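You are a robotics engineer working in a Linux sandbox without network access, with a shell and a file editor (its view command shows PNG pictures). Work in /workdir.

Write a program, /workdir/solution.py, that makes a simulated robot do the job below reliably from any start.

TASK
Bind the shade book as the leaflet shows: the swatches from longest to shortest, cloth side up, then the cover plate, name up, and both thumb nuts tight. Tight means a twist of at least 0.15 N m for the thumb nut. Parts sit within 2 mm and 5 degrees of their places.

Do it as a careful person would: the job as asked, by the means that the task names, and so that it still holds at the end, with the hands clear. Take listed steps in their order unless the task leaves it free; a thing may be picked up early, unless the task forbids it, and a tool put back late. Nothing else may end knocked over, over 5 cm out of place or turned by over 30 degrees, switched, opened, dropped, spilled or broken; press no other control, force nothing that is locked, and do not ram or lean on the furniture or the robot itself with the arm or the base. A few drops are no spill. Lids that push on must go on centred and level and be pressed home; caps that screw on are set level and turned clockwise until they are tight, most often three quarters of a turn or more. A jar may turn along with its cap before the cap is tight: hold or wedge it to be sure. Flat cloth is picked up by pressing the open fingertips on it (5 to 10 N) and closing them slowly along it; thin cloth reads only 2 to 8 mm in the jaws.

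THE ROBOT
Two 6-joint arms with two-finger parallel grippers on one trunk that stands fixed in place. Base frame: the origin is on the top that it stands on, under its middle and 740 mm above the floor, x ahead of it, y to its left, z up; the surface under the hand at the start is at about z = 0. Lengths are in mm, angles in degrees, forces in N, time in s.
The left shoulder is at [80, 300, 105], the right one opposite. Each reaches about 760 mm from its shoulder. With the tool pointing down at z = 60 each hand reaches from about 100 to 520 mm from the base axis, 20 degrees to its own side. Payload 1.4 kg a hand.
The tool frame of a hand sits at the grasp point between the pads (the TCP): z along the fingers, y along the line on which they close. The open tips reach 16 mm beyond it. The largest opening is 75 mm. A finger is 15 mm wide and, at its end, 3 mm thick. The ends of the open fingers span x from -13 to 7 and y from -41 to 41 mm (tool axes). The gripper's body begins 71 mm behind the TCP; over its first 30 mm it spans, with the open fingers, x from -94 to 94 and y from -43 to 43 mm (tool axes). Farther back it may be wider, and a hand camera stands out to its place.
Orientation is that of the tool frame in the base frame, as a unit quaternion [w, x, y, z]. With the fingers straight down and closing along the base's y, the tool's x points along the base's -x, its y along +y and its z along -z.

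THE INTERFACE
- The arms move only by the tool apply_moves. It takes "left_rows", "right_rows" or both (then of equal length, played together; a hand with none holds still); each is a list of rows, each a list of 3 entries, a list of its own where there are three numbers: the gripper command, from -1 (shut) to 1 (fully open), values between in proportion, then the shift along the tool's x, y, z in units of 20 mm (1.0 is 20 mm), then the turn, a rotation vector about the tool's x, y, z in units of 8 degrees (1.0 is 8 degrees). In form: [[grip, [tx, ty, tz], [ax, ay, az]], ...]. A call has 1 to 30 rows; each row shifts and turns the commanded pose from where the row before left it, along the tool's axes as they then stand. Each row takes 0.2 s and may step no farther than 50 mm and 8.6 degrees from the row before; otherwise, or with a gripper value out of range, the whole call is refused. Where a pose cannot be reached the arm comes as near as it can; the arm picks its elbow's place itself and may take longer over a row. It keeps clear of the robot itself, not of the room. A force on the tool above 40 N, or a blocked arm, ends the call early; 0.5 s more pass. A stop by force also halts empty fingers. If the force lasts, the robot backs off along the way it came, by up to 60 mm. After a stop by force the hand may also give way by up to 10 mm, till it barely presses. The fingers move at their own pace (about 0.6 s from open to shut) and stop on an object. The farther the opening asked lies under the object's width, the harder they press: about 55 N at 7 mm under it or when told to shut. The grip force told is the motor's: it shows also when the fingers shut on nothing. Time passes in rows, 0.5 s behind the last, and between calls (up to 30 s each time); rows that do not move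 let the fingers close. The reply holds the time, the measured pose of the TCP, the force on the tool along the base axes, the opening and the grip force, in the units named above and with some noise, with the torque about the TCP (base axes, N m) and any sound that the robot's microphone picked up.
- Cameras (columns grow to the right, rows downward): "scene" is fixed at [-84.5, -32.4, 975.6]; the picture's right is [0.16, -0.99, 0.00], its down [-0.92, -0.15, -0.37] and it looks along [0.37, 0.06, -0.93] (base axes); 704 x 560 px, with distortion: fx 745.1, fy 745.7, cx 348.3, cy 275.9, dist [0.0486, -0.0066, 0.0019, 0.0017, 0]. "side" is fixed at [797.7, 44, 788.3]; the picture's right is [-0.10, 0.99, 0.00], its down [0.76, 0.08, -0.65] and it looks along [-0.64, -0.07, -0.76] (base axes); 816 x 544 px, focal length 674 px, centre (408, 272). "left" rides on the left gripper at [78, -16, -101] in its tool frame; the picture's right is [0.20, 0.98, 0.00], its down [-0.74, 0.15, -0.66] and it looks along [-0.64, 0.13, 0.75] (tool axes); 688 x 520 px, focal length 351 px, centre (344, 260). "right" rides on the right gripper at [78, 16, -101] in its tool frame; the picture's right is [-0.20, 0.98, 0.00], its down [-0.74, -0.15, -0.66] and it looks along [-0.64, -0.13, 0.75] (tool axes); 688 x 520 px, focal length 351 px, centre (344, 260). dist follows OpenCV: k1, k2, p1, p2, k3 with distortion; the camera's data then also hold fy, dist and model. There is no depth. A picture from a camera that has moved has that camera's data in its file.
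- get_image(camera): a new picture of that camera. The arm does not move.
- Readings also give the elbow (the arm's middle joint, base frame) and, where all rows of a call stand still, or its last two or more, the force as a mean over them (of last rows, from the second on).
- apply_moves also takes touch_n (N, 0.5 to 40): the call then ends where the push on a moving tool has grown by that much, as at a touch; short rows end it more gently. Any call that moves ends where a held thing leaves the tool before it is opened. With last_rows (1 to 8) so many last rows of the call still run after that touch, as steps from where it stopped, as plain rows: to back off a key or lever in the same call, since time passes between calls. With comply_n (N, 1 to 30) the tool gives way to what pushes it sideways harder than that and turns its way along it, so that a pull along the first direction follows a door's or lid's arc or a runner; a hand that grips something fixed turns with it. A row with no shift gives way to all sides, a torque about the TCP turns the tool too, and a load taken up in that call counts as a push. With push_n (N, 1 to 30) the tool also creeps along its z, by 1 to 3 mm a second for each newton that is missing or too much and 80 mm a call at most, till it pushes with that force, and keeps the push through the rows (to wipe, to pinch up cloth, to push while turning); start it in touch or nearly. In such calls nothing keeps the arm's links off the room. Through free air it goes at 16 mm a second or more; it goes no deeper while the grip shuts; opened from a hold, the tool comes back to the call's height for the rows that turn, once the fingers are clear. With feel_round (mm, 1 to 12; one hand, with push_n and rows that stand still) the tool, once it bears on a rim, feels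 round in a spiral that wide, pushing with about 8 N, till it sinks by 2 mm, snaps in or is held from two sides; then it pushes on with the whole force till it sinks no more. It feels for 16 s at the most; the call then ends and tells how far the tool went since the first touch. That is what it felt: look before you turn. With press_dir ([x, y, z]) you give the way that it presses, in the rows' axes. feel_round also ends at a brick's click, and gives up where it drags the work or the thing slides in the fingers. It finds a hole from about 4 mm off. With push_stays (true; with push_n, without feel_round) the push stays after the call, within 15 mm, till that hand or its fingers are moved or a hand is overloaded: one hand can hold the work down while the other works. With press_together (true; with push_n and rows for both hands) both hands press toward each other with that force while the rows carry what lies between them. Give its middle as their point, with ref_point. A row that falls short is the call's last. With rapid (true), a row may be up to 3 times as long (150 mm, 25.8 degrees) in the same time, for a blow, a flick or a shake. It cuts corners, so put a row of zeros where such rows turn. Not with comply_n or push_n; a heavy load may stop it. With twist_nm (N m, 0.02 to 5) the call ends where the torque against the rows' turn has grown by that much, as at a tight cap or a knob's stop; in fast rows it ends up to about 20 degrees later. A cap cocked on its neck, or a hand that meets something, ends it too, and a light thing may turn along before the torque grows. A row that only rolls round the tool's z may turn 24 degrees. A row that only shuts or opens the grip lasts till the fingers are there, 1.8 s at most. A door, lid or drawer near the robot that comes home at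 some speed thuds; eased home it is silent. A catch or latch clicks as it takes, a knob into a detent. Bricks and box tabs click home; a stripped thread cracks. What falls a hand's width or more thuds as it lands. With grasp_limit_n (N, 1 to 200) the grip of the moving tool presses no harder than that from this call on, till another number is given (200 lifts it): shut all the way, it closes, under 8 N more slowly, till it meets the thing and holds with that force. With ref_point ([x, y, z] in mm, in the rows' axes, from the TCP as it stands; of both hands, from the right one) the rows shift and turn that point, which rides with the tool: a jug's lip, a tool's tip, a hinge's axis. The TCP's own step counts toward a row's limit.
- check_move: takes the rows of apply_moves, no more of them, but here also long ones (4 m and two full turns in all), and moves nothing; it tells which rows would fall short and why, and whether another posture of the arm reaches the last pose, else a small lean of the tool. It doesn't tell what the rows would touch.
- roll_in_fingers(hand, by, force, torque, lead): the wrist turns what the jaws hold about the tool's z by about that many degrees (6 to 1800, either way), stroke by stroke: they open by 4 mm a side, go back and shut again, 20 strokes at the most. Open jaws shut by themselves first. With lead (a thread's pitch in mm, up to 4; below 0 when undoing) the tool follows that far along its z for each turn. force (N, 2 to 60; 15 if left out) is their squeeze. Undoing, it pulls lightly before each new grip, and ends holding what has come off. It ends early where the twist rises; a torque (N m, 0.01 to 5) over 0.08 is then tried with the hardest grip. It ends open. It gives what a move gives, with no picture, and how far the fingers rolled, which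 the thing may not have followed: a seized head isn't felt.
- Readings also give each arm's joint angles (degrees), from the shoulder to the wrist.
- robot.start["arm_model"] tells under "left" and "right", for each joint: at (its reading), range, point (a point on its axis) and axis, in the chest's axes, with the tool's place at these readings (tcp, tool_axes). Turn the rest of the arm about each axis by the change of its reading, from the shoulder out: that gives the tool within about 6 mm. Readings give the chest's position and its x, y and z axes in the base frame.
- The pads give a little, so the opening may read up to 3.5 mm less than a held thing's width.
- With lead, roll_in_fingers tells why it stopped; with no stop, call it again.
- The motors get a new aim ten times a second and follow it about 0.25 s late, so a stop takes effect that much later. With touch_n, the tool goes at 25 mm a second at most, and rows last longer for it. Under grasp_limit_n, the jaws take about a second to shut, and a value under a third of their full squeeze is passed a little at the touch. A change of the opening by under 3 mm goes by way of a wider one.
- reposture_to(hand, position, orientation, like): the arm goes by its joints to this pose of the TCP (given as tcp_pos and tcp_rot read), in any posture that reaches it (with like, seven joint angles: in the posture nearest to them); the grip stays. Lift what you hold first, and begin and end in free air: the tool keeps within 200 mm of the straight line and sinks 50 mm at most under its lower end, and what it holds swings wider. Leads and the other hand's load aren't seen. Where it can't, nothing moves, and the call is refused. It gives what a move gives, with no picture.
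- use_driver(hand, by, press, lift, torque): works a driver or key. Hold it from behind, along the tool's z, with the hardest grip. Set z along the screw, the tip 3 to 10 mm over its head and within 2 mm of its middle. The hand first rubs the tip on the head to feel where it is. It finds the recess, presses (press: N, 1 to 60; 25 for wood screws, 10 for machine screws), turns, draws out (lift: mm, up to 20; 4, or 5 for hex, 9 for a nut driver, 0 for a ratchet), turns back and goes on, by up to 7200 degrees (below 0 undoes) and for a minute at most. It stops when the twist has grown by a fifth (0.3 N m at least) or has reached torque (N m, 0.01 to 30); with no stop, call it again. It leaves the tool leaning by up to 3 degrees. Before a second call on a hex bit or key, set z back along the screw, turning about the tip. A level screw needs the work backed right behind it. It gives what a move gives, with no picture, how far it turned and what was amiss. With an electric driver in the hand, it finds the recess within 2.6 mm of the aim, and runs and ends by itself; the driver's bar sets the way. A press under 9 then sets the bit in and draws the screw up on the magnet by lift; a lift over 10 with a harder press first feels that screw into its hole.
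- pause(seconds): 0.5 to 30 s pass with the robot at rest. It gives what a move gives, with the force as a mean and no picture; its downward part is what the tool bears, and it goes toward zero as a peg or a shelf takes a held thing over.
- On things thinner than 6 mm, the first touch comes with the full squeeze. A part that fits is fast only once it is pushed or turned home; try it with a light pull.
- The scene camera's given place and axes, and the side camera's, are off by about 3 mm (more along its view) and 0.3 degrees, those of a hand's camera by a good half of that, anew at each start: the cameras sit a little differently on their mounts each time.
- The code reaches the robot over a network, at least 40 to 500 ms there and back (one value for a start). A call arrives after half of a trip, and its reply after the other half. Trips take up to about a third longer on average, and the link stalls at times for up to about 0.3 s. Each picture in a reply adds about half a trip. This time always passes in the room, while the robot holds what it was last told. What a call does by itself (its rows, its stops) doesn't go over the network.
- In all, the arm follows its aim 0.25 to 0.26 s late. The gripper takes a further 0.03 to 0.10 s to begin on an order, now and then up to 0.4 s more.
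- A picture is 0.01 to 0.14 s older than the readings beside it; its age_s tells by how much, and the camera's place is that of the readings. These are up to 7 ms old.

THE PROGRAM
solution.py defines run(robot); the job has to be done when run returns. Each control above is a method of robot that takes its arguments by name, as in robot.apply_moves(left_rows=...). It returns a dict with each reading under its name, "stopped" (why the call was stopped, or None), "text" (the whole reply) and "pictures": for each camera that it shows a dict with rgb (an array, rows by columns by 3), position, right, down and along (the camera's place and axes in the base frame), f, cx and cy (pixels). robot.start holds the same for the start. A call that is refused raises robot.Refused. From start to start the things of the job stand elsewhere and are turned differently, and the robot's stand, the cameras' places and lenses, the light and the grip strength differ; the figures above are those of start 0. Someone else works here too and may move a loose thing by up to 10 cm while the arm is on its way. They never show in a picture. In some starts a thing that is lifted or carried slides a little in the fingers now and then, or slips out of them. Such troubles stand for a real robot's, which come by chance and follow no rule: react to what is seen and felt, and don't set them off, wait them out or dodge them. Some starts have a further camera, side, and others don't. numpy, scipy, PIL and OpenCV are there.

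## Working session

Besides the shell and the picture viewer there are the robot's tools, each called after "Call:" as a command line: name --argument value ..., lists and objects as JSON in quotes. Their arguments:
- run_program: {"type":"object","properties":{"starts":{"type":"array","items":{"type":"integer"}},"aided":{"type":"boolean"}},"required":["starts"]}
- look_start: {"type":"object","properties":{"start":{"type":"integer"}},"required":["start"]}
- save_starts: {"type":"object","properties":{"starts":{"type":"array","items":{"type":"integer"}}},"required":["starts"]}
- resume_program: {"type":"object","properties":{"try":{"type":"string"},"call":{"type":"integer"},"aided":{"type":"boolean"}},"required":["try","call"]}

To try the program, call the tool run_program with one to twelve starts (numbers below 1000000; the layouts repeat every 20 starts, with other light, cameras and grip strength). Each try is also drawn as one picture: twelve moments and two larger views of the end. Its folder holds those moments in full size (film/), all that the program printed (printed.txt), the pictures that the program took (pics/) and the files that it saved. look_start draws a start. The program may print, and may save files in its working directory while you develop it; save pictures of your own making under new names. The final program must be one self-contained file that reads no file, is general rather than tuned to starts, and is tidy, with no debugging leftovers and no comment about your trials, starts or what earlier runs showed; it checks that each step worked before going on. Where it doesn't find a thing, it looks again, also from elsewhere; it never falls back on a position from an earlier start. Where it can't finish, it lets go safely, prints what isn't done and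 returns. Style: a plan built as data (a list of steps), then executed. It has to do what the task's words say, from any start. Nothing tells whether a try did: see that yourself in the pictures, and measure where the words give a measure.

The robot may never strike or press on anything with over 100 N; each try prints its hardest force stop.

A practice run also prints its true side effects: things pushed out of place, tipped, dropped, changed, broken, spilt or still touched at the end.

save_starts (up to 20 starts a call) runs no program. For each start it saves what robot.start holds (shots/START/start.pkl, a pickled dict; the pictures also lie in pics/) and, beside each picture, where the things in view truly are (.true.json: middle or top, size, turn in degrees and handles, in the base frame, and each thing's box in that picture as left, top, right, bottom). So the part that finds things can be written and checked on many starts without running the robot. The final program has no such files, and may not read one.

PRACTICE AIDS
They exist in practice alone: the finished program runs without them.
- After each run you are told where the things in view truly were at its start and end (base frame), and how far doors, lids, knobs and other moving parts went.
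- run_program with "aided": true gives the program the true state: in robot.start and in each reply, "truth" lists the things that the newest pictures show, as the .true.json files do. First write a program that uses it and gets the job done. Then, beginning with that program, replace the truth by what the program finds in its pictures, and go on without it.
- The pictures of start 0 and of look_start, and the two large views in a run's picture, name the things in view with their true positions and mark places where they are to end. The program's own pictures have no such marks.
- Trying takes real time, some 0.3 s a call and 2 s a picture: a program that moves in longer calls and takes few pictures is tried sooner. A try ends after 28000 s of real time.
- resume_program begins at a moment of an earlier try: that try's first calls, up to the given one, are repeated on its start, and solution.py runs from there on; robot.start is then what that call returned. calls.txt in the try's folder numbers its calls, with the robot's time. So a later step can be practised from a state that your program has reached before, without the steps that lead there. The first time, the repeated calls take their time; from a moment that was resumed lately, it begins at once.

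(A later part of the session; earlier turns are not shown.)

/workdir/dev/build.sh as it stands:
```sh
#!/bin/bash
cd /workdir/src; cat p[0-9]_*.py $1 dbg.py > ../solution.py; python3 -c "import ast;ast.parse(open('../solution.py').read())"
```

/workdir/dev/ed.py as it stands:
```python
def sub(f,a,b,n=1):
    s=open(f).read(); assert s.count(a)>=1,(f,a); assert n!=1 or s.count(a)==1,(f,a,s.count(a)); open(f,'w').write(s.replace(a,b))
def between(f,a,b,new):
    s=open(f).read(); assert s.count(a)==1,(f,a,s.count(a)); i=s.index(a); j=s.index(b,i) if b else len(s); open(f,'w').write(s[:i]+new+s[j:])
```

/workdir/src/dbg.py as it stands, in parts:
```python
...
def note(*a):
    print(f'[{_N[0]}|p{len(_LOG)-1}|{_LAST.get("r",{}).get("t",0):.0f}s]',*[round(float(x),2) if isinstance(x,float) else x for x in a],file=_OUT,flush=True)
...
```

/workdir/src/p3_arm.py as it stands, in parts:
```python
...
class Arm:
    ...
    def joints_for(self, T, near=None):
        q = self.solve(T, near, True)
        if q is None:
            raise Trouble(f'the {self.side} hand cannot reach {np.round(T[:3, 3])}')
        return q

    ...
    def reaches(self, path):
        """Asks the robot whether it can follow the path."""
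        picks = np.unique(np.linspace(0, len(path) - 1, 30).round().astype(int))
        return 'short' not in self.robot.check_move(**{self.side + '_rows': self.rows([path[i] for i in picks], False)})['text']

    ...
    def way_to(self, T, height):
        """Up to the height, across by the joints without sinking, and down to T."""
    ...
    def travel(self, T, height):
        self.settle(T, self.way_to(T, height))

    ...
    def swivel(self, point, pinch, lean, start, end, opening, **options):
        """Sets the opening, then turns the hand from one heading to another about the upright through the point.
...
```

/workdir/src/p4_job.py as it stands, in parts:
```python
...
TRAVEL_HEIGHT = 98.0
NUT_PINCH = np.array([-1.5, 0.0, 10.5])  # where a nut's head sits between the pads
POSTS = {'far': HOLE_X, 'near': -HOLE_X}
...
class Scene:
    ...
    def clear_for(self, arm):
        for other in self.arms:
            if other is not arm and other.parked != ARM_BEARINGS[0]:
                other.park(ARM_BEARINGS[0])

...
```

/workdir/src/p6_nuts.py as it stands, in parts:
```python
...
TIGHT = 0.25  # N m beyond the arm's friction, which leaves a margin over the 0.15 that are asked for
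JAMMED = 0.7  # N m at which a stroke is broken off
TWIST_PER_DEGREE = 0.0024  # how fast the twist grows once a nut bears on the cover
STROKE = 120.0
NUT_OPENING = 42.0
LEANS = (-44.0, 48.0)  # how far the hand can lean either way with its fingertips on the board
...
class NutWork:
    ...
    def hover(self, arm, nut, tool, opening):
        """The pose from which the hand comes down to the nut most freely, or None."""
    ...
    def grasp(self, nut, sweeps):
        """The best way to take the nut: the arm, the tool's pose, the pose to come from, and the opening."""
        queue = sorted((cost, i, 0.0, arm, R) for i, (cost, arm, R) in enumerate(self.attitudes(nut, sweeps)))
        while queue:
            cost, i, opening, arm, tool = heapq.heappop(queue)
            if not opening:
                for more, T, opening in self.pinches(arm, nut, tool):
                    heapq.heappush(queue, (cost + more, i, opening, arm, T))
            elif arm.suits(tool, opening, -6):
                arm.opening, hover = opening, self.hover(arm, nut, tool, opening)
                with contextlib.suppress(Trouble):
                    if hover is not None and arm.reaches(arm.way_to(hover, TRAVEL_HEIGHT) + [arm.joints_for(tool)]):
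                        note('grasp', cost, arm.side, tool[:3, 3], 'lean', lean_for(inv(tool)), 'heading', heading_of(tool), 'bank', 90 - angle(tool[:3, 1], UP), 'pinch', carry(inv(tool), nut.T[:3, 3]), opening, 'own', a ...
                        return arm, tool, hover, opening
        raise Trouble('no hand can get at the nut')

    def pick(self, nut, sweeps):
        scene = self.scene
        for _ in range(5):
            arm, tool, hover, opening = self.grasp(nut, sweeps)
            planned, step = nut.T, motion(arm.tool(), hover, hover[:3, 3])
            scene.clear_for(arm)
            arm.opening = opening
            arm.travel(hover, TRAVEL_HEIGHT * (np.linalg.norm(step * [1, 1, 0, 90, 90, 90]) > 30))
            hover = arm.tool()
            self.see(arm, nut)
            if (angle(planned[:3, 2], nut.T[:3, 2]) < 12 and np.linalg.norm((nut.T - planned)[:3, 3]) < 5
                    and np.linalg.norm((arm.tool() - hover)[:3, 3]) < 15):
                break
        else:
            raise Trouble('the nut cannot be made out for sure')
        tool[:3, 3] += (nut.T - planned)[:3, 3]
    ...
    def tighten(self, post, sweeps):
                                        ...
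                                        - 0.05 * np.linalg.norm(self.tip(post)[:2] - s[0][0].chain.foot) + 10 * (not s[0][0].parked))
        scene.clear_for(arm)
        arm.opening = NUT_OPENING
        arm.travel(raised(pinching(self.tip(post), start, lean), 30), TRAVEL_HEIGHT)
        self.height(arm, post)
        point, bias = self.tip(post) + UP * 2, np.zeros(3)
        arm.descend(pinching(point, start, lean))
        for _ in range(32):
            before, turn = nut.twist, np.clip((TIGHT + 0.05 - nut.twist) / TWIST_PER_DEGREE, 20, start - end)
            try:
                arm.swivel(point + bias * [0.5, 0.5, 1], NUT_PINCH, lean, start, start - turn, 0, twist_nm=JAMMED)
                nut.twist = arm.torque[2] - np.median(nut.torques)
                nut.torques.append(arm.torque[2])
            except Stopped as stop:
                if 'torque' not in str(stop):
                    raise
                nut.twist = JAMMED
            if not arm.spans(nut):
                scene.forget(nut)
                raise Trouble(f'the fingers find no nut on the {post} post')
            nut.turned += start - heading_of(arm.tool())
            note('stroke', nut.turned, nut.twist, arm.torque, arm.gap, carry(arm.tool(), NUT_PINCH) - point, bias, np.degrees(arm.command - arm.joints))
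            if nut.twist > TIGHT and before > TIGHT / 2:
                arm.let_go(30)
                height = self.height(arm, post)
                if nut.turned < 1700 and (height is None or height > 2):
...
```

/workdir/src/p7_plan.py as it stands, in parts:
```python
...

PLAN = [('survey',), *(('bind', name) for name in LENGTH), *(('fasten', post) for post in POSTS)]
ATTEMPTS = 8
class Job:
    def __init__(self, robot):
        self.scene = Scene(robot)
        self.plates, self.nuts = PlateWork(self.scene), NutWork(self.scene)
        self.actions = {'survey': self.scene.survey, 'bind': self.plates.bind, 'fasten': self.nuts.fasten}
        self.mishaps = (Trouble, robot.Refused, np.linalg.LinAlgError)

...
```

```bash
cd /workdir/src; mkdir -p old/v17; cp p*.py dbg.py old/v17/; PYTHONPATH=../dev python3 - <<'E'
from ed import *
f='p6_nuts.py'
sub(f,'''JAMMED = 0.7  # N m at which a stroke is broken off
TWIST_PER_DEGREE = 0.0024  # how fast the twist grows once a nut bears on the cover
STROKE = 120.0
''','''BEARING, SEATED, JAMMED = 0.08, 0.35, 0.65  # N m: the nut meets the cover; a long stroke is broken off; a short one is
TWIST_PER_DEGREE = 0.005  # how fast the twist grows once a nut bears on the cover
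STROKE, SHORT_STROKE = 120.0, 30.0
''')
sub(f,'''            before, turn = nut.twist, np.clip((TIGHT + 0.05 - nut.twist) / TWIST_PER_DEGREE, 20, start - end)
            try:
                arm.swivel(point + bias * [0.5, 0.5, 1], NUT_PINCH, lean, start, start - turn, 0, twist_nm=JAMMED)
''','''            before, turn, limit = nut.twist, start - end, SEATED
            if before > BEARING:
                turn, limit = SHORT_STROKE + max(0.0, TIGHT - before) / TWIST_PER_DEGREE, JAMMED
            try:
                arm.swivel(point + bias * [0.5, 0.5, 1], NUT_PINCH, lean, start, start - turn, 0, slack=np.inf, twist_nm=limit)
''')
sub(f,'''                nut.twist = JAMMED
''','''                nut.twist = limit
''')
sub(f,'''        while queue:
            cost, i, opening, arm, tool = heapq.heappop(queue)
''','''        refusals = 0
        while queue and refusals < 25:
            cost, i, opening, arm, tool = heapq.heappop(queue)
''')
between(f,'''                arm.opening, hover = opening, self.hover(arm, nut, tool, opening)
''','''                        note('grasp', cost''','''                hover = self.hover(arm, nut, tool, opening)
                if hover is None:
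                    continue
                self.scene.clear_for(arm)
                arm.opening = opening
                with contextlib.suppress(Trouble):
                    if arm.reaches(arm.way_to(hover, TRAVEL_HEIGHT) + [arm.joints_for(tool)]):
''')
sub(f,'''                        return arm, tool, hover, opening
''','''                        return arm, tool, hover, opening
                    refusals += 1
''')
sub(f,'''            scene.clear_for(arm)
            arm.opening = opening
            arm.travel(hover, TRAVEL''','''            arm.travel(hover, TRAVEL''')
f='p7_plan.py'
sub(f,"*(('fasten', post) for post in POSTS)]","('fasten', 'far'), ('fasten', 'near'), ('retighten', 'far')]")
sub(f,"""'fasten': self.nuts.fasten}""","""'fasten': self.nuts.fasten,
                        'retighten': self.nuts.fasten}""")
E
sed -n '/def grasp/,/def berth/p' p6_nuts.py | cut -c1-150; cat ../dev/r1.py; cat ../dev/resume.txt; sed -n 1,60p ../runs/017_start79/out.txt | head -0; grep -v "CHECK " ../runs/017_start79/out.txt | grep -E "CHECKPOINT|grasp|TROUBLE" | cut -c1-160 | head -30
```

```text
    def grasp(self, nut, sweeps):
        """The best way to take the nut: the arm, the tool's pose, the pose to come from, and the opening."""
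        queue = sorted((cost, i, 0.0, arm, R) for i, (cost, arm, R) in enumerate(self.attitudes(nut, sweeps)))
        refusals = 0
        while queue and refusals < 25:
            cost, i, opening, arm, tool = heapq.heappop(queue)
            if not opening:
                for more, T, opening in self.pinches(arm, nut, tool):
                    heapq.heappush(queue, (cost + more, i, opening, arm, T))
            elif arm.suits(tool, opening, -6):
                hover = self.hover(arm, nut, tool, opening)
                if hover is None:
                    continue
                self.scene.clear_for(arm)
                arm.opening = opening
                with contextlib.suppress(Trouble):
                    if arm.reaches(arm.way_to(hover, TRAVEL_HEIGHT) + [arm.joints_for(tool)]):
                        note('grasp', cost, arm.side, tool[:3, 3], 'lean', lean_for(inv(tool)), 'heading', heading_of(tool), 'bank', 90 - angle(tool[:
                        return arm, tool, hover, opening
                    refusals += 1
        raise Trouble('no hand can get at the nut')

    def pick(self, nut, sweeps):
        scene = self.scene
        for _ in range(5):
            arm, tool, hover, opening = self.grasp(nut, sweeps)
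            planned, step = nut.T, motion(arm.tool(), hover, hover[:3, 3])
            arm.travel(hover, TRAVEL_HEIGHT * (np.linalg.norm(step * [1, 1, 0, 90, 90, 90]) > 30))
            hover = arm.tool()
            self.see(arm, nut)
            if (angle(planned[:3, 2], nut.T[:3, 2]) < 12 and np.linalg.norm((nut.T - planned)[:3, 3]) < 5
                    and np.linalg.norm((arm.tool() - hover)[:3, 3]) < 15):
                break
        else:
            raise Trouble('the nut cannot be made out for sure')
        tool[:3, 3] += (nut.T - planned)[:3, 3]
        arm.descend(tool)
        hold = inv(arm.tool()) @ nut.T
        note('closing', hold[:3, 3] - carry(inv(tool), nut.T[:3, 3]))
        if bite(hold[None, :3, 3], hold[:3, 2])[0] > 0.5:
            arm.set_opening(0)
        if arm.opening or not arm.spans(nut):
            nut.misses.append(tool[:3, :3])
            arm.opening = opening
            arm.glide(hover, 12)
            self.see(arm, nut)
            return None
        arm.load, arm.hold = nut, pose(hand_axes(0, lean_for(hold)).T, hold[:3, 3] * [1, 0, 1])
        arm.glide(raised(arm.tool(), 14), 7)
        scene.look(arm)
        return arm

    def berth(self, arm):

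RESUME={}
def run(robot):
    import glob,pickle
    path=open('/workdir/dev/resume.txt').read().split()[0]
    job=restore(robot,path); sc=job.scene
    for a in sc.arms: a.read(robot.r.start)
    for i,step in enumerate(PLAN[1:]):
        if step[0]=='bind' and sc.plates[step[1]] in sc.stack: continue
        if step[0]=='fasten' and step[1] in sc.mounted and sc.mounted[step[1]].twist>=TIGHT: continue
        if not job.attempt(*step): print('Not done',step); break
        checkpoint(job,step)
    job.stand_clear()
/workdir/runs/013_start44/state_200.pkl
[3|p0|4s] CHECKPOINT 3 ('survey',)
[3|p0|4s] grasp 13.0 right (np.float64(-32.0), 26) 0.0 (75.0, True, 3.5, 0.0)
[24|p5|50s] CHECKPOINT 24 ('bind', 'blue')
[24|p5|50s] grasp -5.61 left (-8.0, 14) 0.0 (75.0, True, 3.5, 0.0)
[52|p11|105s] CHECKPOINT 52 ('bind', 'red')
[52|p11|105s] grasp -2.01 left (-8.0, 14) 0.0 (75.0, True, 3.5, 0.0)
[66|p15|131s] CHECKPOINT 66 ('bind', 'green')
[66|p15|131s] grasp -3.81 left (-8.0, 14) 0.0 (75.0, True, 3.5, 0.0)
[79|p19|159s] CHECKPOINT 79 ('bind', 'black')
[79|p19|159s] grasp 6.79 left (np.float64(-32.0), 14) 0.0 (75.0, True, 3.5, 0.0)
[102|p24|201s] CHECKPOINT 102 ('bind', 'yellow')
[102|p24|201s] grasp 1.96 left (-8.0, 14) 0.0 (75.0, True, 3.5, 0.0)
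[121|p29|236s] CHECKPOINT 121 ('bind', 'pink')
[121|p29|236s] grasp -3.83 left (-8.0, 14) 0.0 (75.0, True, 3.5, 0.0)
[147|p34|280s] CHECKPOINT 147 ('bind', 'teal')
[147|p34|280s] grasp 9.41 right (-8.0, 29) 0.0 (75.0, True, 3.5, 0.0)
[174|p39|334s] CHECKPOINT 174 ('bind', 'cover')
[383|p41|353s] grasp 105.08 right [ 179.99 -212.41   30.27] lean 5.0 heading -0.0 bank 0.0 pinch [-1.5  0.  10.5] 42.0 own 35.4487158544479 free 4.3918539946337
[732|p45|477s] grasp 102.14 right [257.41 -25.59  30.22] lean 5.0 heading 60.0 bank 0.0 pinch [-1.5  0.  10.5] 42.0 own 120.10373031419357 free 4.09947804677998
[1083|p49|651s] grasp 102.06 right [256.03 -24.03  30.19] lean 5.0 heading 60.0 bank 0.0 pinch [-1.5  0.  10.5] 42.0 own 118.39068604298294 free 4.0712640787801
[1432|p53|818s] grasp 102.12 right [255.84 -23.84  30.18] lean 5.0 heading 60.0 bank 0.0 pinch [-1.5 -0.  10.5] 42.0 own 118.34115666462517 free 4.0539032046801
[1783|p57|990s] grasp 102.13 right [255.42 -23.53  30.22] lean 5.0 heading 60.0 bank 0.0 pinch [-1.5  0.  10.5] 42.0 own 117.77096465749719 free 4.0920766680892
[2132|p61|1159s] grasp 102.17 right [256.24 -23.63  30.24] lean 5.0 heading 60.0 bank 0.0 pinch [-1.5  0.  10.5] 42.0 own 118.39348931444155 free 4.114196995920
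[2485|p65|1334s] grasp 102.12 right [255.36 -23.19  30.23] lean 5.0 heading 60.0 bank 0.0 pinch [-1.5 -0.  10.5] 42.0 own 117.3107815690212 free 4.1084730938597
[2836|p69|1518s] grasp 102.09 right [255.48 -24.1   30.19] lean 5.0 heading 60.0 bank 0.0 pinch [-1.5  0.  10.5] 42.0 own 118.06779440992392 free 4.066753777990
[2848|p73|1696s] TROUBLE fasten ('far',) the nut does not come to stand upright
[2849|p73|1702s] CHECKPOINT 2849 clear
[3193|p75|1712s] grasp 102.05 right [255.91 -22.58  30.35] lean 5.0 heading 60.0 bank 0.0 pinch [-1.5  0.  10.5] 42.0 own 117.71509664323295 free 4.224355341761
```

```bash
cd /workdir; dev/build.sh; python3 -m pyflakes solution.py 2>/dev/null | head
```

```text
(no output)
```

Call:
run_program --starts '[99,82,84,86,88,89,90,91,92,80,83,98]' --aided true

```text
start 99: the program ran to its end; ended at 1193 s after 568 calls; force stops 0; side effects: none; picture: runs/018_start99/film.png
truly, at the start (base frame, mm): blue swatch middle [337.0, -110.0, 22.0], turned -90.0 degrees; red swatch middle [348.0, 360.0, 22.0], turned -90.0 degrees; green swatch middle [359.0, 180.0, 22.0], turned -90.0 degrees; black swatch middle [405.0, 270.0, 22.0], turned -90.0 degrees; yellow swatch middle [416.0, -20.0, 22.0], turned -90.0 degrees; pink swatch middle [256.0, -20.0, 22.0], turned -90.0 degrees; teal swatch middle [247.0, 270.0, 22.0], turned -90.0 degrees; cover plate middle [424.0, -200.0, 22.0], turned -90.0 degrees; thumb nut middle [185.0, -214.0, 18.0], turned 94.0 degrees; thumb nut middle [315.0, -259.0, 11.0], turned 28.0 degrees; shade book back middle [335.0, 80.0, 34.0], turned -90.0 degrees; shade book board middle [340.0, 80.0, 10.0], turned -90.0 degrees; shade book leaflet middle [625.0, 75.0, 133.0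], turned -90.0 degrees
truly, at the end (base frame, mm): blue swatch middle [337.0, 80.0, 24.0], turned -90.0 degrees; red swatch middle [347.0, 80.0, 27.0], turned -90.0 degrees; green swatch middle [358.0, 81.0, 30.0], turned -90.0 degrees; black swatch middle [370.0, 80.0, 33.0], turned -90.0 degrees; yellow swatch middle [380.0, 80.0, 36.0], turned -90.0 degrees; pink swatch middle [391.0, 80.0, 39.0], turned -91.0 degrees; teal swatch middle [403.0, 81.0, 42.0], turned -90.0 degrees; cover plate middle [414.0, 80.0, 46.0], turned -90.0 degrees; thumb nut middle [440.0, 80.0, 55.0], turned 38.0 degrees; thumb nut middle [388.0, 80.0, 55.0], turned -166.0 degrees; shade book back middle [335.0, 80.0, 34.0], turned -90.0 degrees; shade book board middle [340.0, 80.0, 10.0], turned -90.0 degrees
fasten near - the nut does not go on
The book is bound and both nuts are tight.

start 82: the program ran to its end; ended at 1129 s after 437 calls; force stops 0; side effects: none; picture: runs/018_start82/film.png
truly, at the start (base frame, mm): blue swatch middle [337.0, -110.0, 22.0], turned -90.0 degrees; red swatch middle [348.0, 360.0, 22.0], turned -90.0 degrees; green swatch middle [359.0, 180.0, 22.0], turned -90.0 degrees; black swatch middle [405.0, 270.0, 22.0], turned -90.0 degrees; yellow swatch middle [416.0, -20.0, 22.0], turned -90.0 degrees; pink swatch middle [256.0, -20.0, 22.0], turned -90.0 degrees; teal swatch middle [247.0, 270.0, 22.0], turned -90.0 degrees; cover plate middle [424.0, -200.0, 22.0], turned -90.0 degrees; thumb nut middle [401.0, -294.0, 7.0], turned 12.0 degrees; thumb nut middle [254.0, -276.0, 7.0], turned -8.0 degrees; shade book back middle [335.0, 80.0, 34.0], turned -90.0 degrees; shade book board middle [340.0, 80.0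, 10.0], turned -90.0 degrees; shade book leaflet middle [623.0, 84.0, 133.0], turned -90.0 degrees
truly, at the end (base frame, mm): blue swatch middle [337.0, 80.0, 24.0], turned -91.0 degrees; red swatch middle [347.0, 81.0, 27.0], turned -91.0 degrees; green swatch middle [358.0, 80.0, 30.0], turned -91.0 degrees; black swatch middle [370.0, 80.0, 33.0], turned -91.0 degrees; yellow swatch middle [381.0, 80.0, 36.0], turned -91.0 degrees; pink swatch middle [391.0, 79.0, 39.0], turned -90.0 degrees; teal swatch middle [403.0, 80.0, 42.0], turned -91.0 degrees; cover plate middle [414.0, 79.0, 46.0], turned -91.0 degrees; thumb nut middle [388.0, 79.0, 55.0], turned -68.0 degrees; thumb nut middle [440.0, 79.0, 55.0], turned -17.0 degrees; shade book back middle [335.0, 80.0, 34.0], turned -91.0 degrees; shade book board middle [340.0, 80.0, 10.0], turned -90.0 degrees
The book is bound and both nuts are tight.

start 84: the program ran to its end; ended at 908 s after 408 calls; force stops 0; side effects: none; picture: runs/018_start84/film.png
truly, at the start (base frame, mm): blue swatch middle [337.0, -210.0, 22.0], turned -90.0 degrees; red swatch middle [348.0, 260.0, 22.0], turned -90.0 degrees; green swatch middle [359.0, 80.0, 22.0], turned -90.0 degrees; black swatch middle [405.0, 170.0, 22.0], turned -90.0 degrees; yellow swatch middle [416.0, -120.0, 22.0], turned -90.0 degrees; pink swatch middle [256.0, -120.0, 22.0], turned -90.0 degrees; teal swatch middle [247.0, 170.0, 22.0], turned -90.0 degrees; cover plate middle [424.0, -300.0, 22.0], turned -90.0 degrees; thumb nut middle [182.0, -365.0, 7.0], turned -58.0 degrees; thumb nut middle [279.0, -370.0, 7.0], turned -141.0 degrees; shade book back middle [335.0, -20.0, 34.0], turned -90.0 degrees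; shade book board middle [340.0, -20.0, 10.0], turned -90.0 degrees; shade book leaflet middle [623.0, -19.0, 133.0], turned -90.0 degrees
truly, at the end (base frame, mm): blue swatch middle [338.0, -20.0, 24.0], turned -90.0 degrees; red swatch middle [349.0, -21.0, 27.0], turned -90.0 degrees; green swatch middle [360.0, -20.0, 30.0], turned -91.0 degrees; black swatch middle [371.0, -20.0, 33.0], turned -91.0 degrees; yellow swatch middle [382.0, -20.0, 36.0], turned -91.0 degrees; pink swatch middle [393.0, -21.0, 39.0], turned -91.0 degrees; teal swatch middle [404.0, -21.0, 42.0], turned -91.0 degrees; cover plate middle [415.0, -21.0, 46.0], turned -90.0 degrees; thumb nut middle [389.0, -21.0, 55.0], turned 1.0 degrees; thumb nut middle [441.0, -21.0, 55.0], turned -120.0 degrees
The book is bound and both nuts are tight.

start 86: the program ran to its end; ended at 1079 s after 479 calls; force stops 0; side effects: none; picture: runs/018_start86/film.png
truly, at the start (base frame, mm): blue swatch middle [337.0, -210.0, 22.0], turned -90.0 degrees; red swatch middle [348.0, 260.0, 22.0], turned -90.0 degrees; green swatch middle [359.0, 80.0, 22.0], turned -90.0 degrees; black swatch middle [405.0, 170.0, 22.0], turned -90.0 degrees; yellow swatch middle [416.0, -120.0, 22.0], turned -90.0 degrees; pink swatch middle [256.0, -120.0, 22.0], turned -90.0 degrees; teal swatch middle [247.0, 170.0, 22.0], turned -90.0 degrees; cover plate middle [424.0, -300.0, 22.0], turned -90.0 degrees; thumb nut middle [208.0, -395.0, 7.0], turned -106.0 degrees; thumb nut middle [154.0, -143.0, 7.0], turned 4.0 degrees; shade book back middle [335.0, -20.0, 34.0], turned -90.0 degrees; shade book board middle [340.0, -20.0, 10.0], turned -90.0 degrees; shade book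 leaflet middle [615.0, -20.0, 133.0], turned -90.0 degrees
truly, at the end (base frame, mm): blue swatch middle [339.0, -20.0, 24.0], turned -91.0 degrees; red swatch middle [350.0, -20.0, 27.0], turned -91.0 degrees; green swatch middle [361.0, -20.0, 30.0], turned -91.0 degrees; black swatch middle [372.0, -20.0, 33.0], turned -91.0 degrees; yellow swatch middle [383.0, -20.0, 36.0], turned -91.0 degrees; pink swatch middle [394.0, -20.0, 39.0], turned -90.0 degrees; teal swatch middle [405.0, -21.0, 42.0], turned -90.0 degrees; cover plate middle [416.0, -21.0, 46.0], turned -90.0 degrees; thumb nut middle [441.0, -21.0, 55.0], turned -121.0 degrees; thumb nut middle [389.0, -20.0, 55.0], turned -82.0 degrees; shade book back middle [336.0, -20.0, 34.0], turned -90.0 degrees; shade book board middle [340.0, -20.0, 10.0], turned -90.0 degrees
bind blue - stopped in row 10 (right hand): the held thing left the tool; the commanded pose is now the measured one
The book is bound and both nuts are tight.

start 88: the program ran to its end; ended at 906 s after 426 calls; force stops 0; side effects: none; picture: runs/018_start88/film.png
truly, at the start (base frame, mm): blue swatch middle [337.0, -110.0, 22.0], turned -90.0 degrees; red swatch middle [348.0, 360.0, 22.0], turned -90.0 degrees; green swatch middle [359.0, 180.0, 22.0], turned -90.0 degrees; black swatch middle [405.0, 270.0, 22.0], turned -90.0 degrees; yellow swatch middle [416.0, -20.0, 22.0], turned -90.0 degrees; pink swatch middle [256.0, -20.0, 22.0], turned -90.0 degrees; teal swatch middle [247.0, 270.0, 22.0], turned -90.0 degrees; cover plate middle [424.0, -200.0, 22.0], turned -90.0 degrees; thumb nut middle [258.0, -219.0, 18.0], turned 36.0 degrees; thumb nut middle [317.0, -268.0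, 7.0], turned 34.0 degrees; shade book back middle [335.0, 80.0, 34.0], turned -90.0 degrees; shade book board middle [340.0, 80.0, 10.0], turned -90.0 degrees; shade book leaflet middle [615.0, 80.0, 133.0], turned -90.0 degrees
truly, at the end (base frame, mm): blue swatch middle [338.0, 79.0, 24.0], turned -90.0 degrees; red swatch middle [349.0, 80.0, 27.0], turned -90.0 degrees; green swatch middle [360.0, 79.0, 30.0], turned -90.0 degrees; black swatch middle [371.0, 79.0, 33.0], turned -90.0 degrees; yellow swatch middle [382.0, 80.0, 36.0], turned -90.0 degrees; pink swatch middle [393.0, 80.0, 39.0], turned -90.0 degrees; teal swatch middle [404.0, 80.0, 42.0], turned -91.0 degrees; cover plate middle [415.0, 79.0, 46.0], turned -90.0 degrees; thumb nut middle [441.0, 79.0, 55.0], turned -58.0 degrees; thumb nut middle [389.0, 79.0, 55.0], turned -110.0 degrees; shade book back middle [336.0, 80.0, 34.0], turned -91.0 degrees; shade book board middle [340.0, 80.0, 10.0], turned -90.0 degrees
The book is bound and both nuts are tight.

start 89: the program ran to its end; ended at 1093 s after 459 calls; force stops 0; side effects: none; picture: runs/018_start89/film.png
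truly, at the start (base frame, mm): blue swatch middle [337.0, -210.0, 22.0], turned -90.0 degrees; red swatch middle [348.0, 260.0, 22.0], turned -90.0 degrees; green swatch middle [359.0, 80.0, 22.0], turned -90.0 degrees; black swatch middle [405.0, 170.0, 22.0], turned -90.0 degrees; yellow swatch middle [416.0, -120.0, 22.0], turned -90.0 degrees; pink swatch middle [256.0, -120.0, 22.0], turned -90.0 degrees; teal swatch middle [247.0, 170.0, 22.0], turned -90.0 degrees; cover plate middle [424.0, -300.0, 22.0], turned -90.0 degrees; thumb nut middle [165.0, -54.0, 7.0], turned 68.0 degrees; thumb nut middle [273.0, -385.0, 7.0], turned 94.0 degrees; shade book back middle [335.0, -20.0, 34.0], turned -90.0 degrees; shade book board middle [340.0, -20.0, 10.0], turned -90.0 degrees; shade book leaflet middle [613.0, -18.0, 133.0], turned -90.0 degrees
truly, at the end (base frame, mm): blue swatch middle [335.0, -20.0, 24.0], turned -91.0 degrees; red swatch middle [346.0, -20.0, 27.0], turned -91.0 degrees; green swatch middle [358.0, -20.0, 30.0], turned -91.0 degrees; black swatch middle [368.0, -20.0, 33.0], turned -91.0 degrees; yellow swatch middle [379.0, -21.0, 36.0], turned -91.0 degrees; pink swatch middle [391.0, -21.0, 39.0], turned -91.0 degrees; teal swatch middle [402.0, -21.0, 42.0], turned -91.0 degrees; cover plate middle [412.0, -21.0, 46.0], turned -90.0 degrees; thumb nut middle [386.0, -21.0, 55.0], turned 101.0 degrees; thumb nut middle [438.0, -21.0, 55.0], turned 47.0 degrees; shade book back middle [333.0, -20.0, 34.0], turned -91.0 degrees; shade book board middle [340.0, -20.0, 10.0], turned -90.0 degrees
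The book is bound and both nuts are tight.

start 90: the program ran to its end; ended at 336 s after 90 calls; force stops 0; side effects: none; picture: runs/018_start90/film.png
truly, at the start (base frame, mm): blue swatch middle [337.0, -110.0, 22.0], turned -90.0 degrees; red swatch middle [348.0, 360.0, 22.0], turned -90.0 degrees; green swatch middle [359.0, 180.0, 22.0], turned -90.0 degrees; black swatch middle [405.0, 270.0, 22.0], turned -90.0 degrees; yellow swatch middle [416.0, -20.0, 22.0], turned -90.0 degrees; pink swatch middle [256.0, -20.0, 22.0], turned -90.0 degrees; teal swatch middle [247.0, 270.0, 22.0], turned -90.0 degrees; cover plate middle [424.0, -200.0, 22.0], turned -90.0 degrees; thumb nut middle [195.0, -226.0, 18.0], turned -51.0 degrees; thumb nut middle [143.0, -77.0, 7.0], turned 84.0 degrees; shade book back middle [335.0, 80.0, 34.0], turned -90.0 degrees; shade book board middle [340.0, 80.0, 10.0], turned -90.0 degrees; shade book leaflet middle [615.0, 80.0, 133.0], turned -90.0 degrees
truly, at the end (base frame, mm): blue swatch middle [338.0, 74.0, 49.0], turned -90.0 degrees; red swatch middle [348.0, 360.0, 22.0], turned -90.0 degrees; green swatch middle [359.0, 180.0, 22.0], turned -90.0 degrees; black swatch middle [405.0, 270.0, 22.0], turned -90.0 degrees; yellow swatch middle [416.0, -20.0, 22.0], turned -90.0 degrees; pink swatch middle [256.0, -20.0, 22.0], turned -90.0 degrees; teal swatch middle [247.0, 270.0, 22.0], turned -90.0 degrees; cover plate middle [424.0, -200.0, 22.0], turned -90.0 degrees; thumb nut middle [195.0, -226.0, 18.0], turned -51.0 degrees; thumb nut middle [143.0, -77.0, 7.0], turned 84.0 degrees; shade book back middle [335.0, 80.0, 34.0], turned -90.0 degrees; shade book board middle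 [340.0, 80.0, 10.0], turned -90.0 degrees
bind blue - stopped in row 22 (right hand): the held thing left the tool; the commanded pose is now the measured one
bind blue - the blue plate is not where it was
bind blue - the blue plate is not where it was
bind blue - the blue plate is not where it was
bind blue - the blue plate is not where it was
bind blue - the blue plate is not where it was
bind blue - the blue plate is not where it was
bind blue - the blue plate is not where it was
Not done: bind blue; bind red; bind green; bind black; bind yellow; bind pink; bind teal; bind cover; fasten far; fasten near; retighten far

start 91: the program ran to its end; ended at 1080 s after 468 calls; force stops 0; side effects: none; picture: runs/018_start91/film.png
truly, at the start (base frame, mm): blue swatch middle [337.0, -210.0, 22.0], turned -90.0 degrees; red swatch middle [348.0, 260.0, 22.0], turned -90.0 degrees; green swatch middle [359.0, 80.0, 22.0], turned -90.0 degrees; black swatch middle [405.0, 170.0, 22.0], turned -90.0 degrees; yellow swatch middle [416.0, -120.0, 22.0], turned -90.0 degrees; pink swatch middle [256.0, -120.0, 22.0], turned -90.0 degrees; teal swatch middle [247.0, 170.0, 22.0], turned -90.0 degrees; cover plate middle [424.0, -300.0, 22.0], turned -90.0 degrees; thumb nut middle [161.0, -107.0, 7.0], turned -83.0 degrees; thumb nut middle [323.0, -294.0, 18.0], turned 108.0 degrees; shade book back middle [335.0, -20.0, 34.0], turned -90.0 degrees; shade book board middle [340.0, -20.0, 10.0], turned -90.0 degrees; shade book leaflet middle [615.0, -20.0, 133.0], turned -90.0 degrees
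truly, at the end (base frame, mm): blue swatch middle [337.0, -21.0, 24.0], turned -90.0 degrees; red swatch middle [348.0, -21.0, 27.0], turned -90.0 degrees; green swatch middle [359.0, -20.0, 30.0], turned -91.0 degrees; black swatch middle [370.0, -20.0, 33.0], turned -91.0 degrees; yellow swatch middle [381.0, -21.0, 36.0], turned -91.0 degrees; pink swatch middle [392.0, -21.0, 39.0], turned -90.0 degrees; teal swatch middle [403.0, -20.0, 42.0], turned -90.0 degrees; cover plate middle [413.0, -21.0, 46.0], turned -90.0 degrees; thumb nut middle [440.0, -21.0, 55.0], turned -179.0 degrees; thumb nut middle [388.0, -21.0, 55.0], turned 76.0 degrees; shade book back middle [335.0, -20.0, 34.0], turned -91.0 degrees; shade book board middle [340.0, -20.0, 10.0], turned -90.0 degrees
The book is bound and both nuts are tight.

start 92: the program ran to its end; ended at 958 s after 450 calls; force stops 0; side effects: none; picture: runs/018_start92/film.png
truly, at the start (base frame, mm): blue swatch middle [337.0, -110.0, 22.0], turned -90.0 degrees; red swatch middle [348.0, 360.0, 22.0], turned -90.0 degrees; green swatch middle [359.0, 180.0, 22.0], turned -90.0 degrees; black swatch middle [405.0, 270.0, 22.0], turned -90.0 degrees; yellow swatch middle [416.0, -20.0, 22.0], turned -90.0 degrees; pink swatch middle [256.0, -20.0, 22.0], turned -90.0 degrees; teal swatch middle [247.0, 270.0, 22.0], turned -90.0 degrees; cover plate middle [424.0, -200.0, 22.0], turned -90.0 degrees; thumb nut middle [261.0, -269.0, 7.0], turned -127.0 degrees; thumb nut middle [150.0, -168.0, 7.0], turned 67.0 degrees; shade book back middle [335.0, 80.0, 34.0], turned -90.0 degrees; shade book board middle [340.0, 80.0, 10.0], turned -90.0 degrees; shade book leaflet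 middle [614.0, 77.0, 133.0], turned -90.0 degrees
truly, at the end (base frame, mm): blue swatch middle [338.0, 79.0, 24.0], turned -90.0 degrees; red swatch middle [349.0, 80.0, 27.0], turned -91.0 degrees; green swatch middle [360.0, 79.0, 30.0], turned -90.0 degrees; black swatch middle [371.0, 79.0, 33.0], turned -90.0 degrees; yellow swatch middle [382.0, 79.0, 36.0], turned -90.0 degrees; pink swatch middle [393.0, 79.0, 39.0], turned -91.0 degrees; teal swatch middle [404.0, 79.0, 42.0], turned -91.0 degrees; cover plate middle [415.0, 79.0, 46.0], turned -90.0 degrees; thumb nut middle [441.0, 79.0, 54.0], turned 96.0 degrees; thumb nut middle [389.0, 79.0, 55.0], turned -10.0 degrees; shade book back middle [336.0, 80.0, 34.0], turned -90.0 degrees; shade book board middle [340.0, 80.0, 10.0], turned -90.0 degrees
The book is bound and both nuts are tight.

start 80: the program ran to its end; ended at 424 s after 225 calls; force stops 0; side effects: none; picture: runs/018_start80/film.png
truly, at the start (base frame, mm): blue swatch middle [287.0, -160.0, 22.0], turned -90.0 degrees; red swatch middle [298.0, 310.0, 22.0], turned -90.0 degrees; green swatch middle [309.0, 130.0, 22.0], turned -90.0 degrees; black swatch middle [355.0, 220.0, 22.0], turned -90.0 degrees; yellow swatch middle [366.0, -70.0, 22.0], turned -90.0 degrees; pink swatch middle [206.0, -70.0, 22.0], turned -90.0 degrees; teal swatch middle [197.0, 220.0, 22.0], turned -90.0 degrees; cover plate middle [374.0, -250.0, 22.0], turned -90.0 degrees; thumb nut middle [132.0, -217.0, 18.0], turned 0.0 degrees; thumb nut middle [282.0, -314.0, 12.0], turned 176.0 degrees; shade book leaflet middle [572.0, 47.0, 133.0], turned -90.0 degrees; shade book back middle [285.0, 30.0, 34.0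], turned -90.0 degrees; shade book board middle [290.0, 30.0, 10.0], turned -90.0 degrees
truly, at the end (base frame, mm): blue swatch middle [287.0, 30.0, 24.0], turned -90.0 degrees; red swatch middle [298.0, 30.0, 27.0], turned -90.0 degrees; green swatch middle [309.0, 31.0, 30.0], turned -90.0 degrees; black swatch middle [320.0, 30.0, 33.0], turned -90.0 degrees; yellow swatch middle [331.0, 30.0, 36.0], turned -90.0 degrees; pink swatch middle [342.0, 30.0, 39.0], turned -90.0 degrees; teal swatch middle [353.0, 30.0, 42.0], turned -90.0 degrees; cover plate middle [364.0, 30.0, 46.0], turned -90.0 degrees; thumb nut middle [132.0, -217.0, 18.0], turned 1.0 degrees; thumb nut middle [282.0, -314.0, 12.0], turned 176.0 degrees; shade book back middle [285.0, 30.0, 34.0], turned -90.0 degrees; shade book board middle [290.0, 30.0, 10.0], turned -90.0 degrees
fasten far - the right hand has no way past [ 153. -233.  107.]
clearing the right hand - the right hand has no way past [ 153. -233.  107.]
fasten far - the right hand has no way past [ 153. -233.  107.]
clearing the right hand - the right hand has no way past [ 153. -233.  107.]
fasten far - the right hand has no way past [ 153. -233.  107.]
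clearing the right hand - the right hand has no way past [ 153. -233.  107.]
fasten far - the right hand has no way past [ 153. -233.  107.]
clearing the right hand - the right hand has no way past [ 153. -233.  107.]
fasten far - the right hand has no way past [ 153. -233.  107.]
clearing the right hand - the right hand has no way past [ 153. -233.  107.]
fasten far - the right hand has no way past [ 153. -233.  107.]
clearing the right hand - the right hand has no way past [ 153. -233.  107.]
fasten far - the right hand has no way past [ 153. -233.  107.]
clearing the right hand - the right hand has no way past [ 153. -233.  107.]
fasten far - the right hand has no way past [ 153. -233.  107.]
clearing the right hand - the right hand has no way past [ 153. -233.  107.]
Not done: fasten far; fasten near; retighten far
clearing the right hand - the right hand has no way past [ 153. -233.  107.]

start 83: the program ran to its end; ended at 978 s after 389 calls; force stops 0; side effects: none; picture: runs/018_start83/film.png
truly, at the start (base frame, mm): blue swatch middle [337.0, -210.0, 22.0], turned -90.0 degrees; red swatch middle [348.0, 260.0, 22.0], turned -90.0 degrees; green swatch middle [359.0, 80.0, 22.0], turned -90.0 degrees; black swatch middle [405.0, 170.0, 22.0], turned -90.0 degrees; yellow swatch middle [416.0, -120.0, 22.0], turned -90.0 degrees; pink swatch middle [256.0, -120.0, 22.0], turned -90.0 degrees; teal swatch middle [247.0, 170.0, 22.0], turned -90.0 degrees; cover plate middle [424.0, -300.0, 22.0], turned -90.0 degrees; thumb nut middle [197.0, -362.0, 9.0], turned -28.0 degrees; thumb nut middle [334.0, -397.0, 7.0], turned -140.0 degrees; shade book back middle [335.0, -20.0, 34.0], turned -90.0 degrees; shade book board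 middle [340.0, -20.0, 10.0], turned -90.0 degrees; shade book leaflet middle [619.0, -48.0, 133.0], turned -90.0 degrees
truly, at the end (base frame, mm): blue swatch middle [337.0, -21.0, 24.0], turned -90.0 degrees; red swatch middle [348.0, -21.0, 27.0], turned -90.0 degrees; green swatch middle [359.0, -21.0, 30.0], turned -91.0 degrees; black swatch middle [370.0, -21.0, 33.0], turned -91.0 degrees; yellow swatch middle [381.0, -21.0, 36.0], turned -90.0 degrees; pink swatch middle [392.0, -21.0, 39.0], turned -91.0 degrees; teal swatch middle [403.0, -21.0, 42.0], turned -91.0 degrees; cover plate middle [414.0, -21.0, 46.0], turned -90.0 degrees; thumb nut middle [441.0, -21.0, 55.0], turned 3.0 degrees; thumb nut middle [389.0, -21.0, 55.0], turned -178.0 degrees; shade book back middle [336.0, -20.0, 34.0], turned -91.0 degrees; shade book board middle [340.0, -20.0, 10.0], turned -90.0 degrees
The book is bound and both nuts are tight.

start 98: the program ran to its end; ended at 1054 s after 451 calls; force stops 0; side effects: none; picture: runs/018_start98/film.png
truly, at the start (base frame, mm): blue swatch middle [337.0, -210.0, 22.0], turned -90.0 degrees; red swatch middle [348.0, 260.0, 22.0], turned -90.0 degrees; green swatch middle [359.0, 80.0, 22.0], turned -90.0 degrees; black swatch middle [405.0, 170.0, 22.0], turned -90.0 degrees; yellow swatch middle [416.0, -120.0, 22.0], turned -90.0 degrees; pink swatch middle [256.0, -120.0, 22.0], turned -90.0 degrees; teal swatch middle [247.0, 170.0, 22.0], turned -90.0 degrees; cover plate middle [424.0, -300.0, 22.0], turned -90.0 degrees; thumb nut middle [171.0, -375.0, 7.0], turned -158.0 degrees; thumb nut middle [475.0, -362.0, 9.0], turned -55.0 degrees; shade book back middle [335.0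, -20.0, 34.0], turned -90.0 degrees; shade book board middle [340.0, -20.0, 10.0], turned -90.0 degrees; shade book leaflet middle [618.0, -25.0, 133.0], turned -89.0 degrees
truly, at the end (base frame, mm): blue swatch middle [338.0, -20.0, 24.0], turned -91.0 degrees; red swatch middle [349.0, -20.0, 27.0], turned -90.0 degrees; green swatch middle [360.0, -19.0, 30.0], turned -91.0 degrees; black swatch middle [371.0, -20.0, 33.0], turned -91.0 degrees; yellow swatch middle [382.0, -20.0, 36.0], turned -91.0 degrees; pink swatch middle [393.0, -20.0, 39.0], turned -91.0 degrees; teal swatch middle [404.0, -21.0, 42.0], turned -90.0 degrees; cover plate middle [415.0, -21.0, 46.0], turned -89.0 degrees; thumb nut middle [442.0, -21.0, 55.0], turned -111.0 degrees; thumb nut middle [390.0, -20.0, 55.0], turned 148.0 degrees; shade book back middle [337.0, -20.0, 34.0], turned -90.0 degrees; shade book board middle [340.0, -20.0, 10.0], turned -90.0 degrees
The book is bound and both nuts are tight.
```

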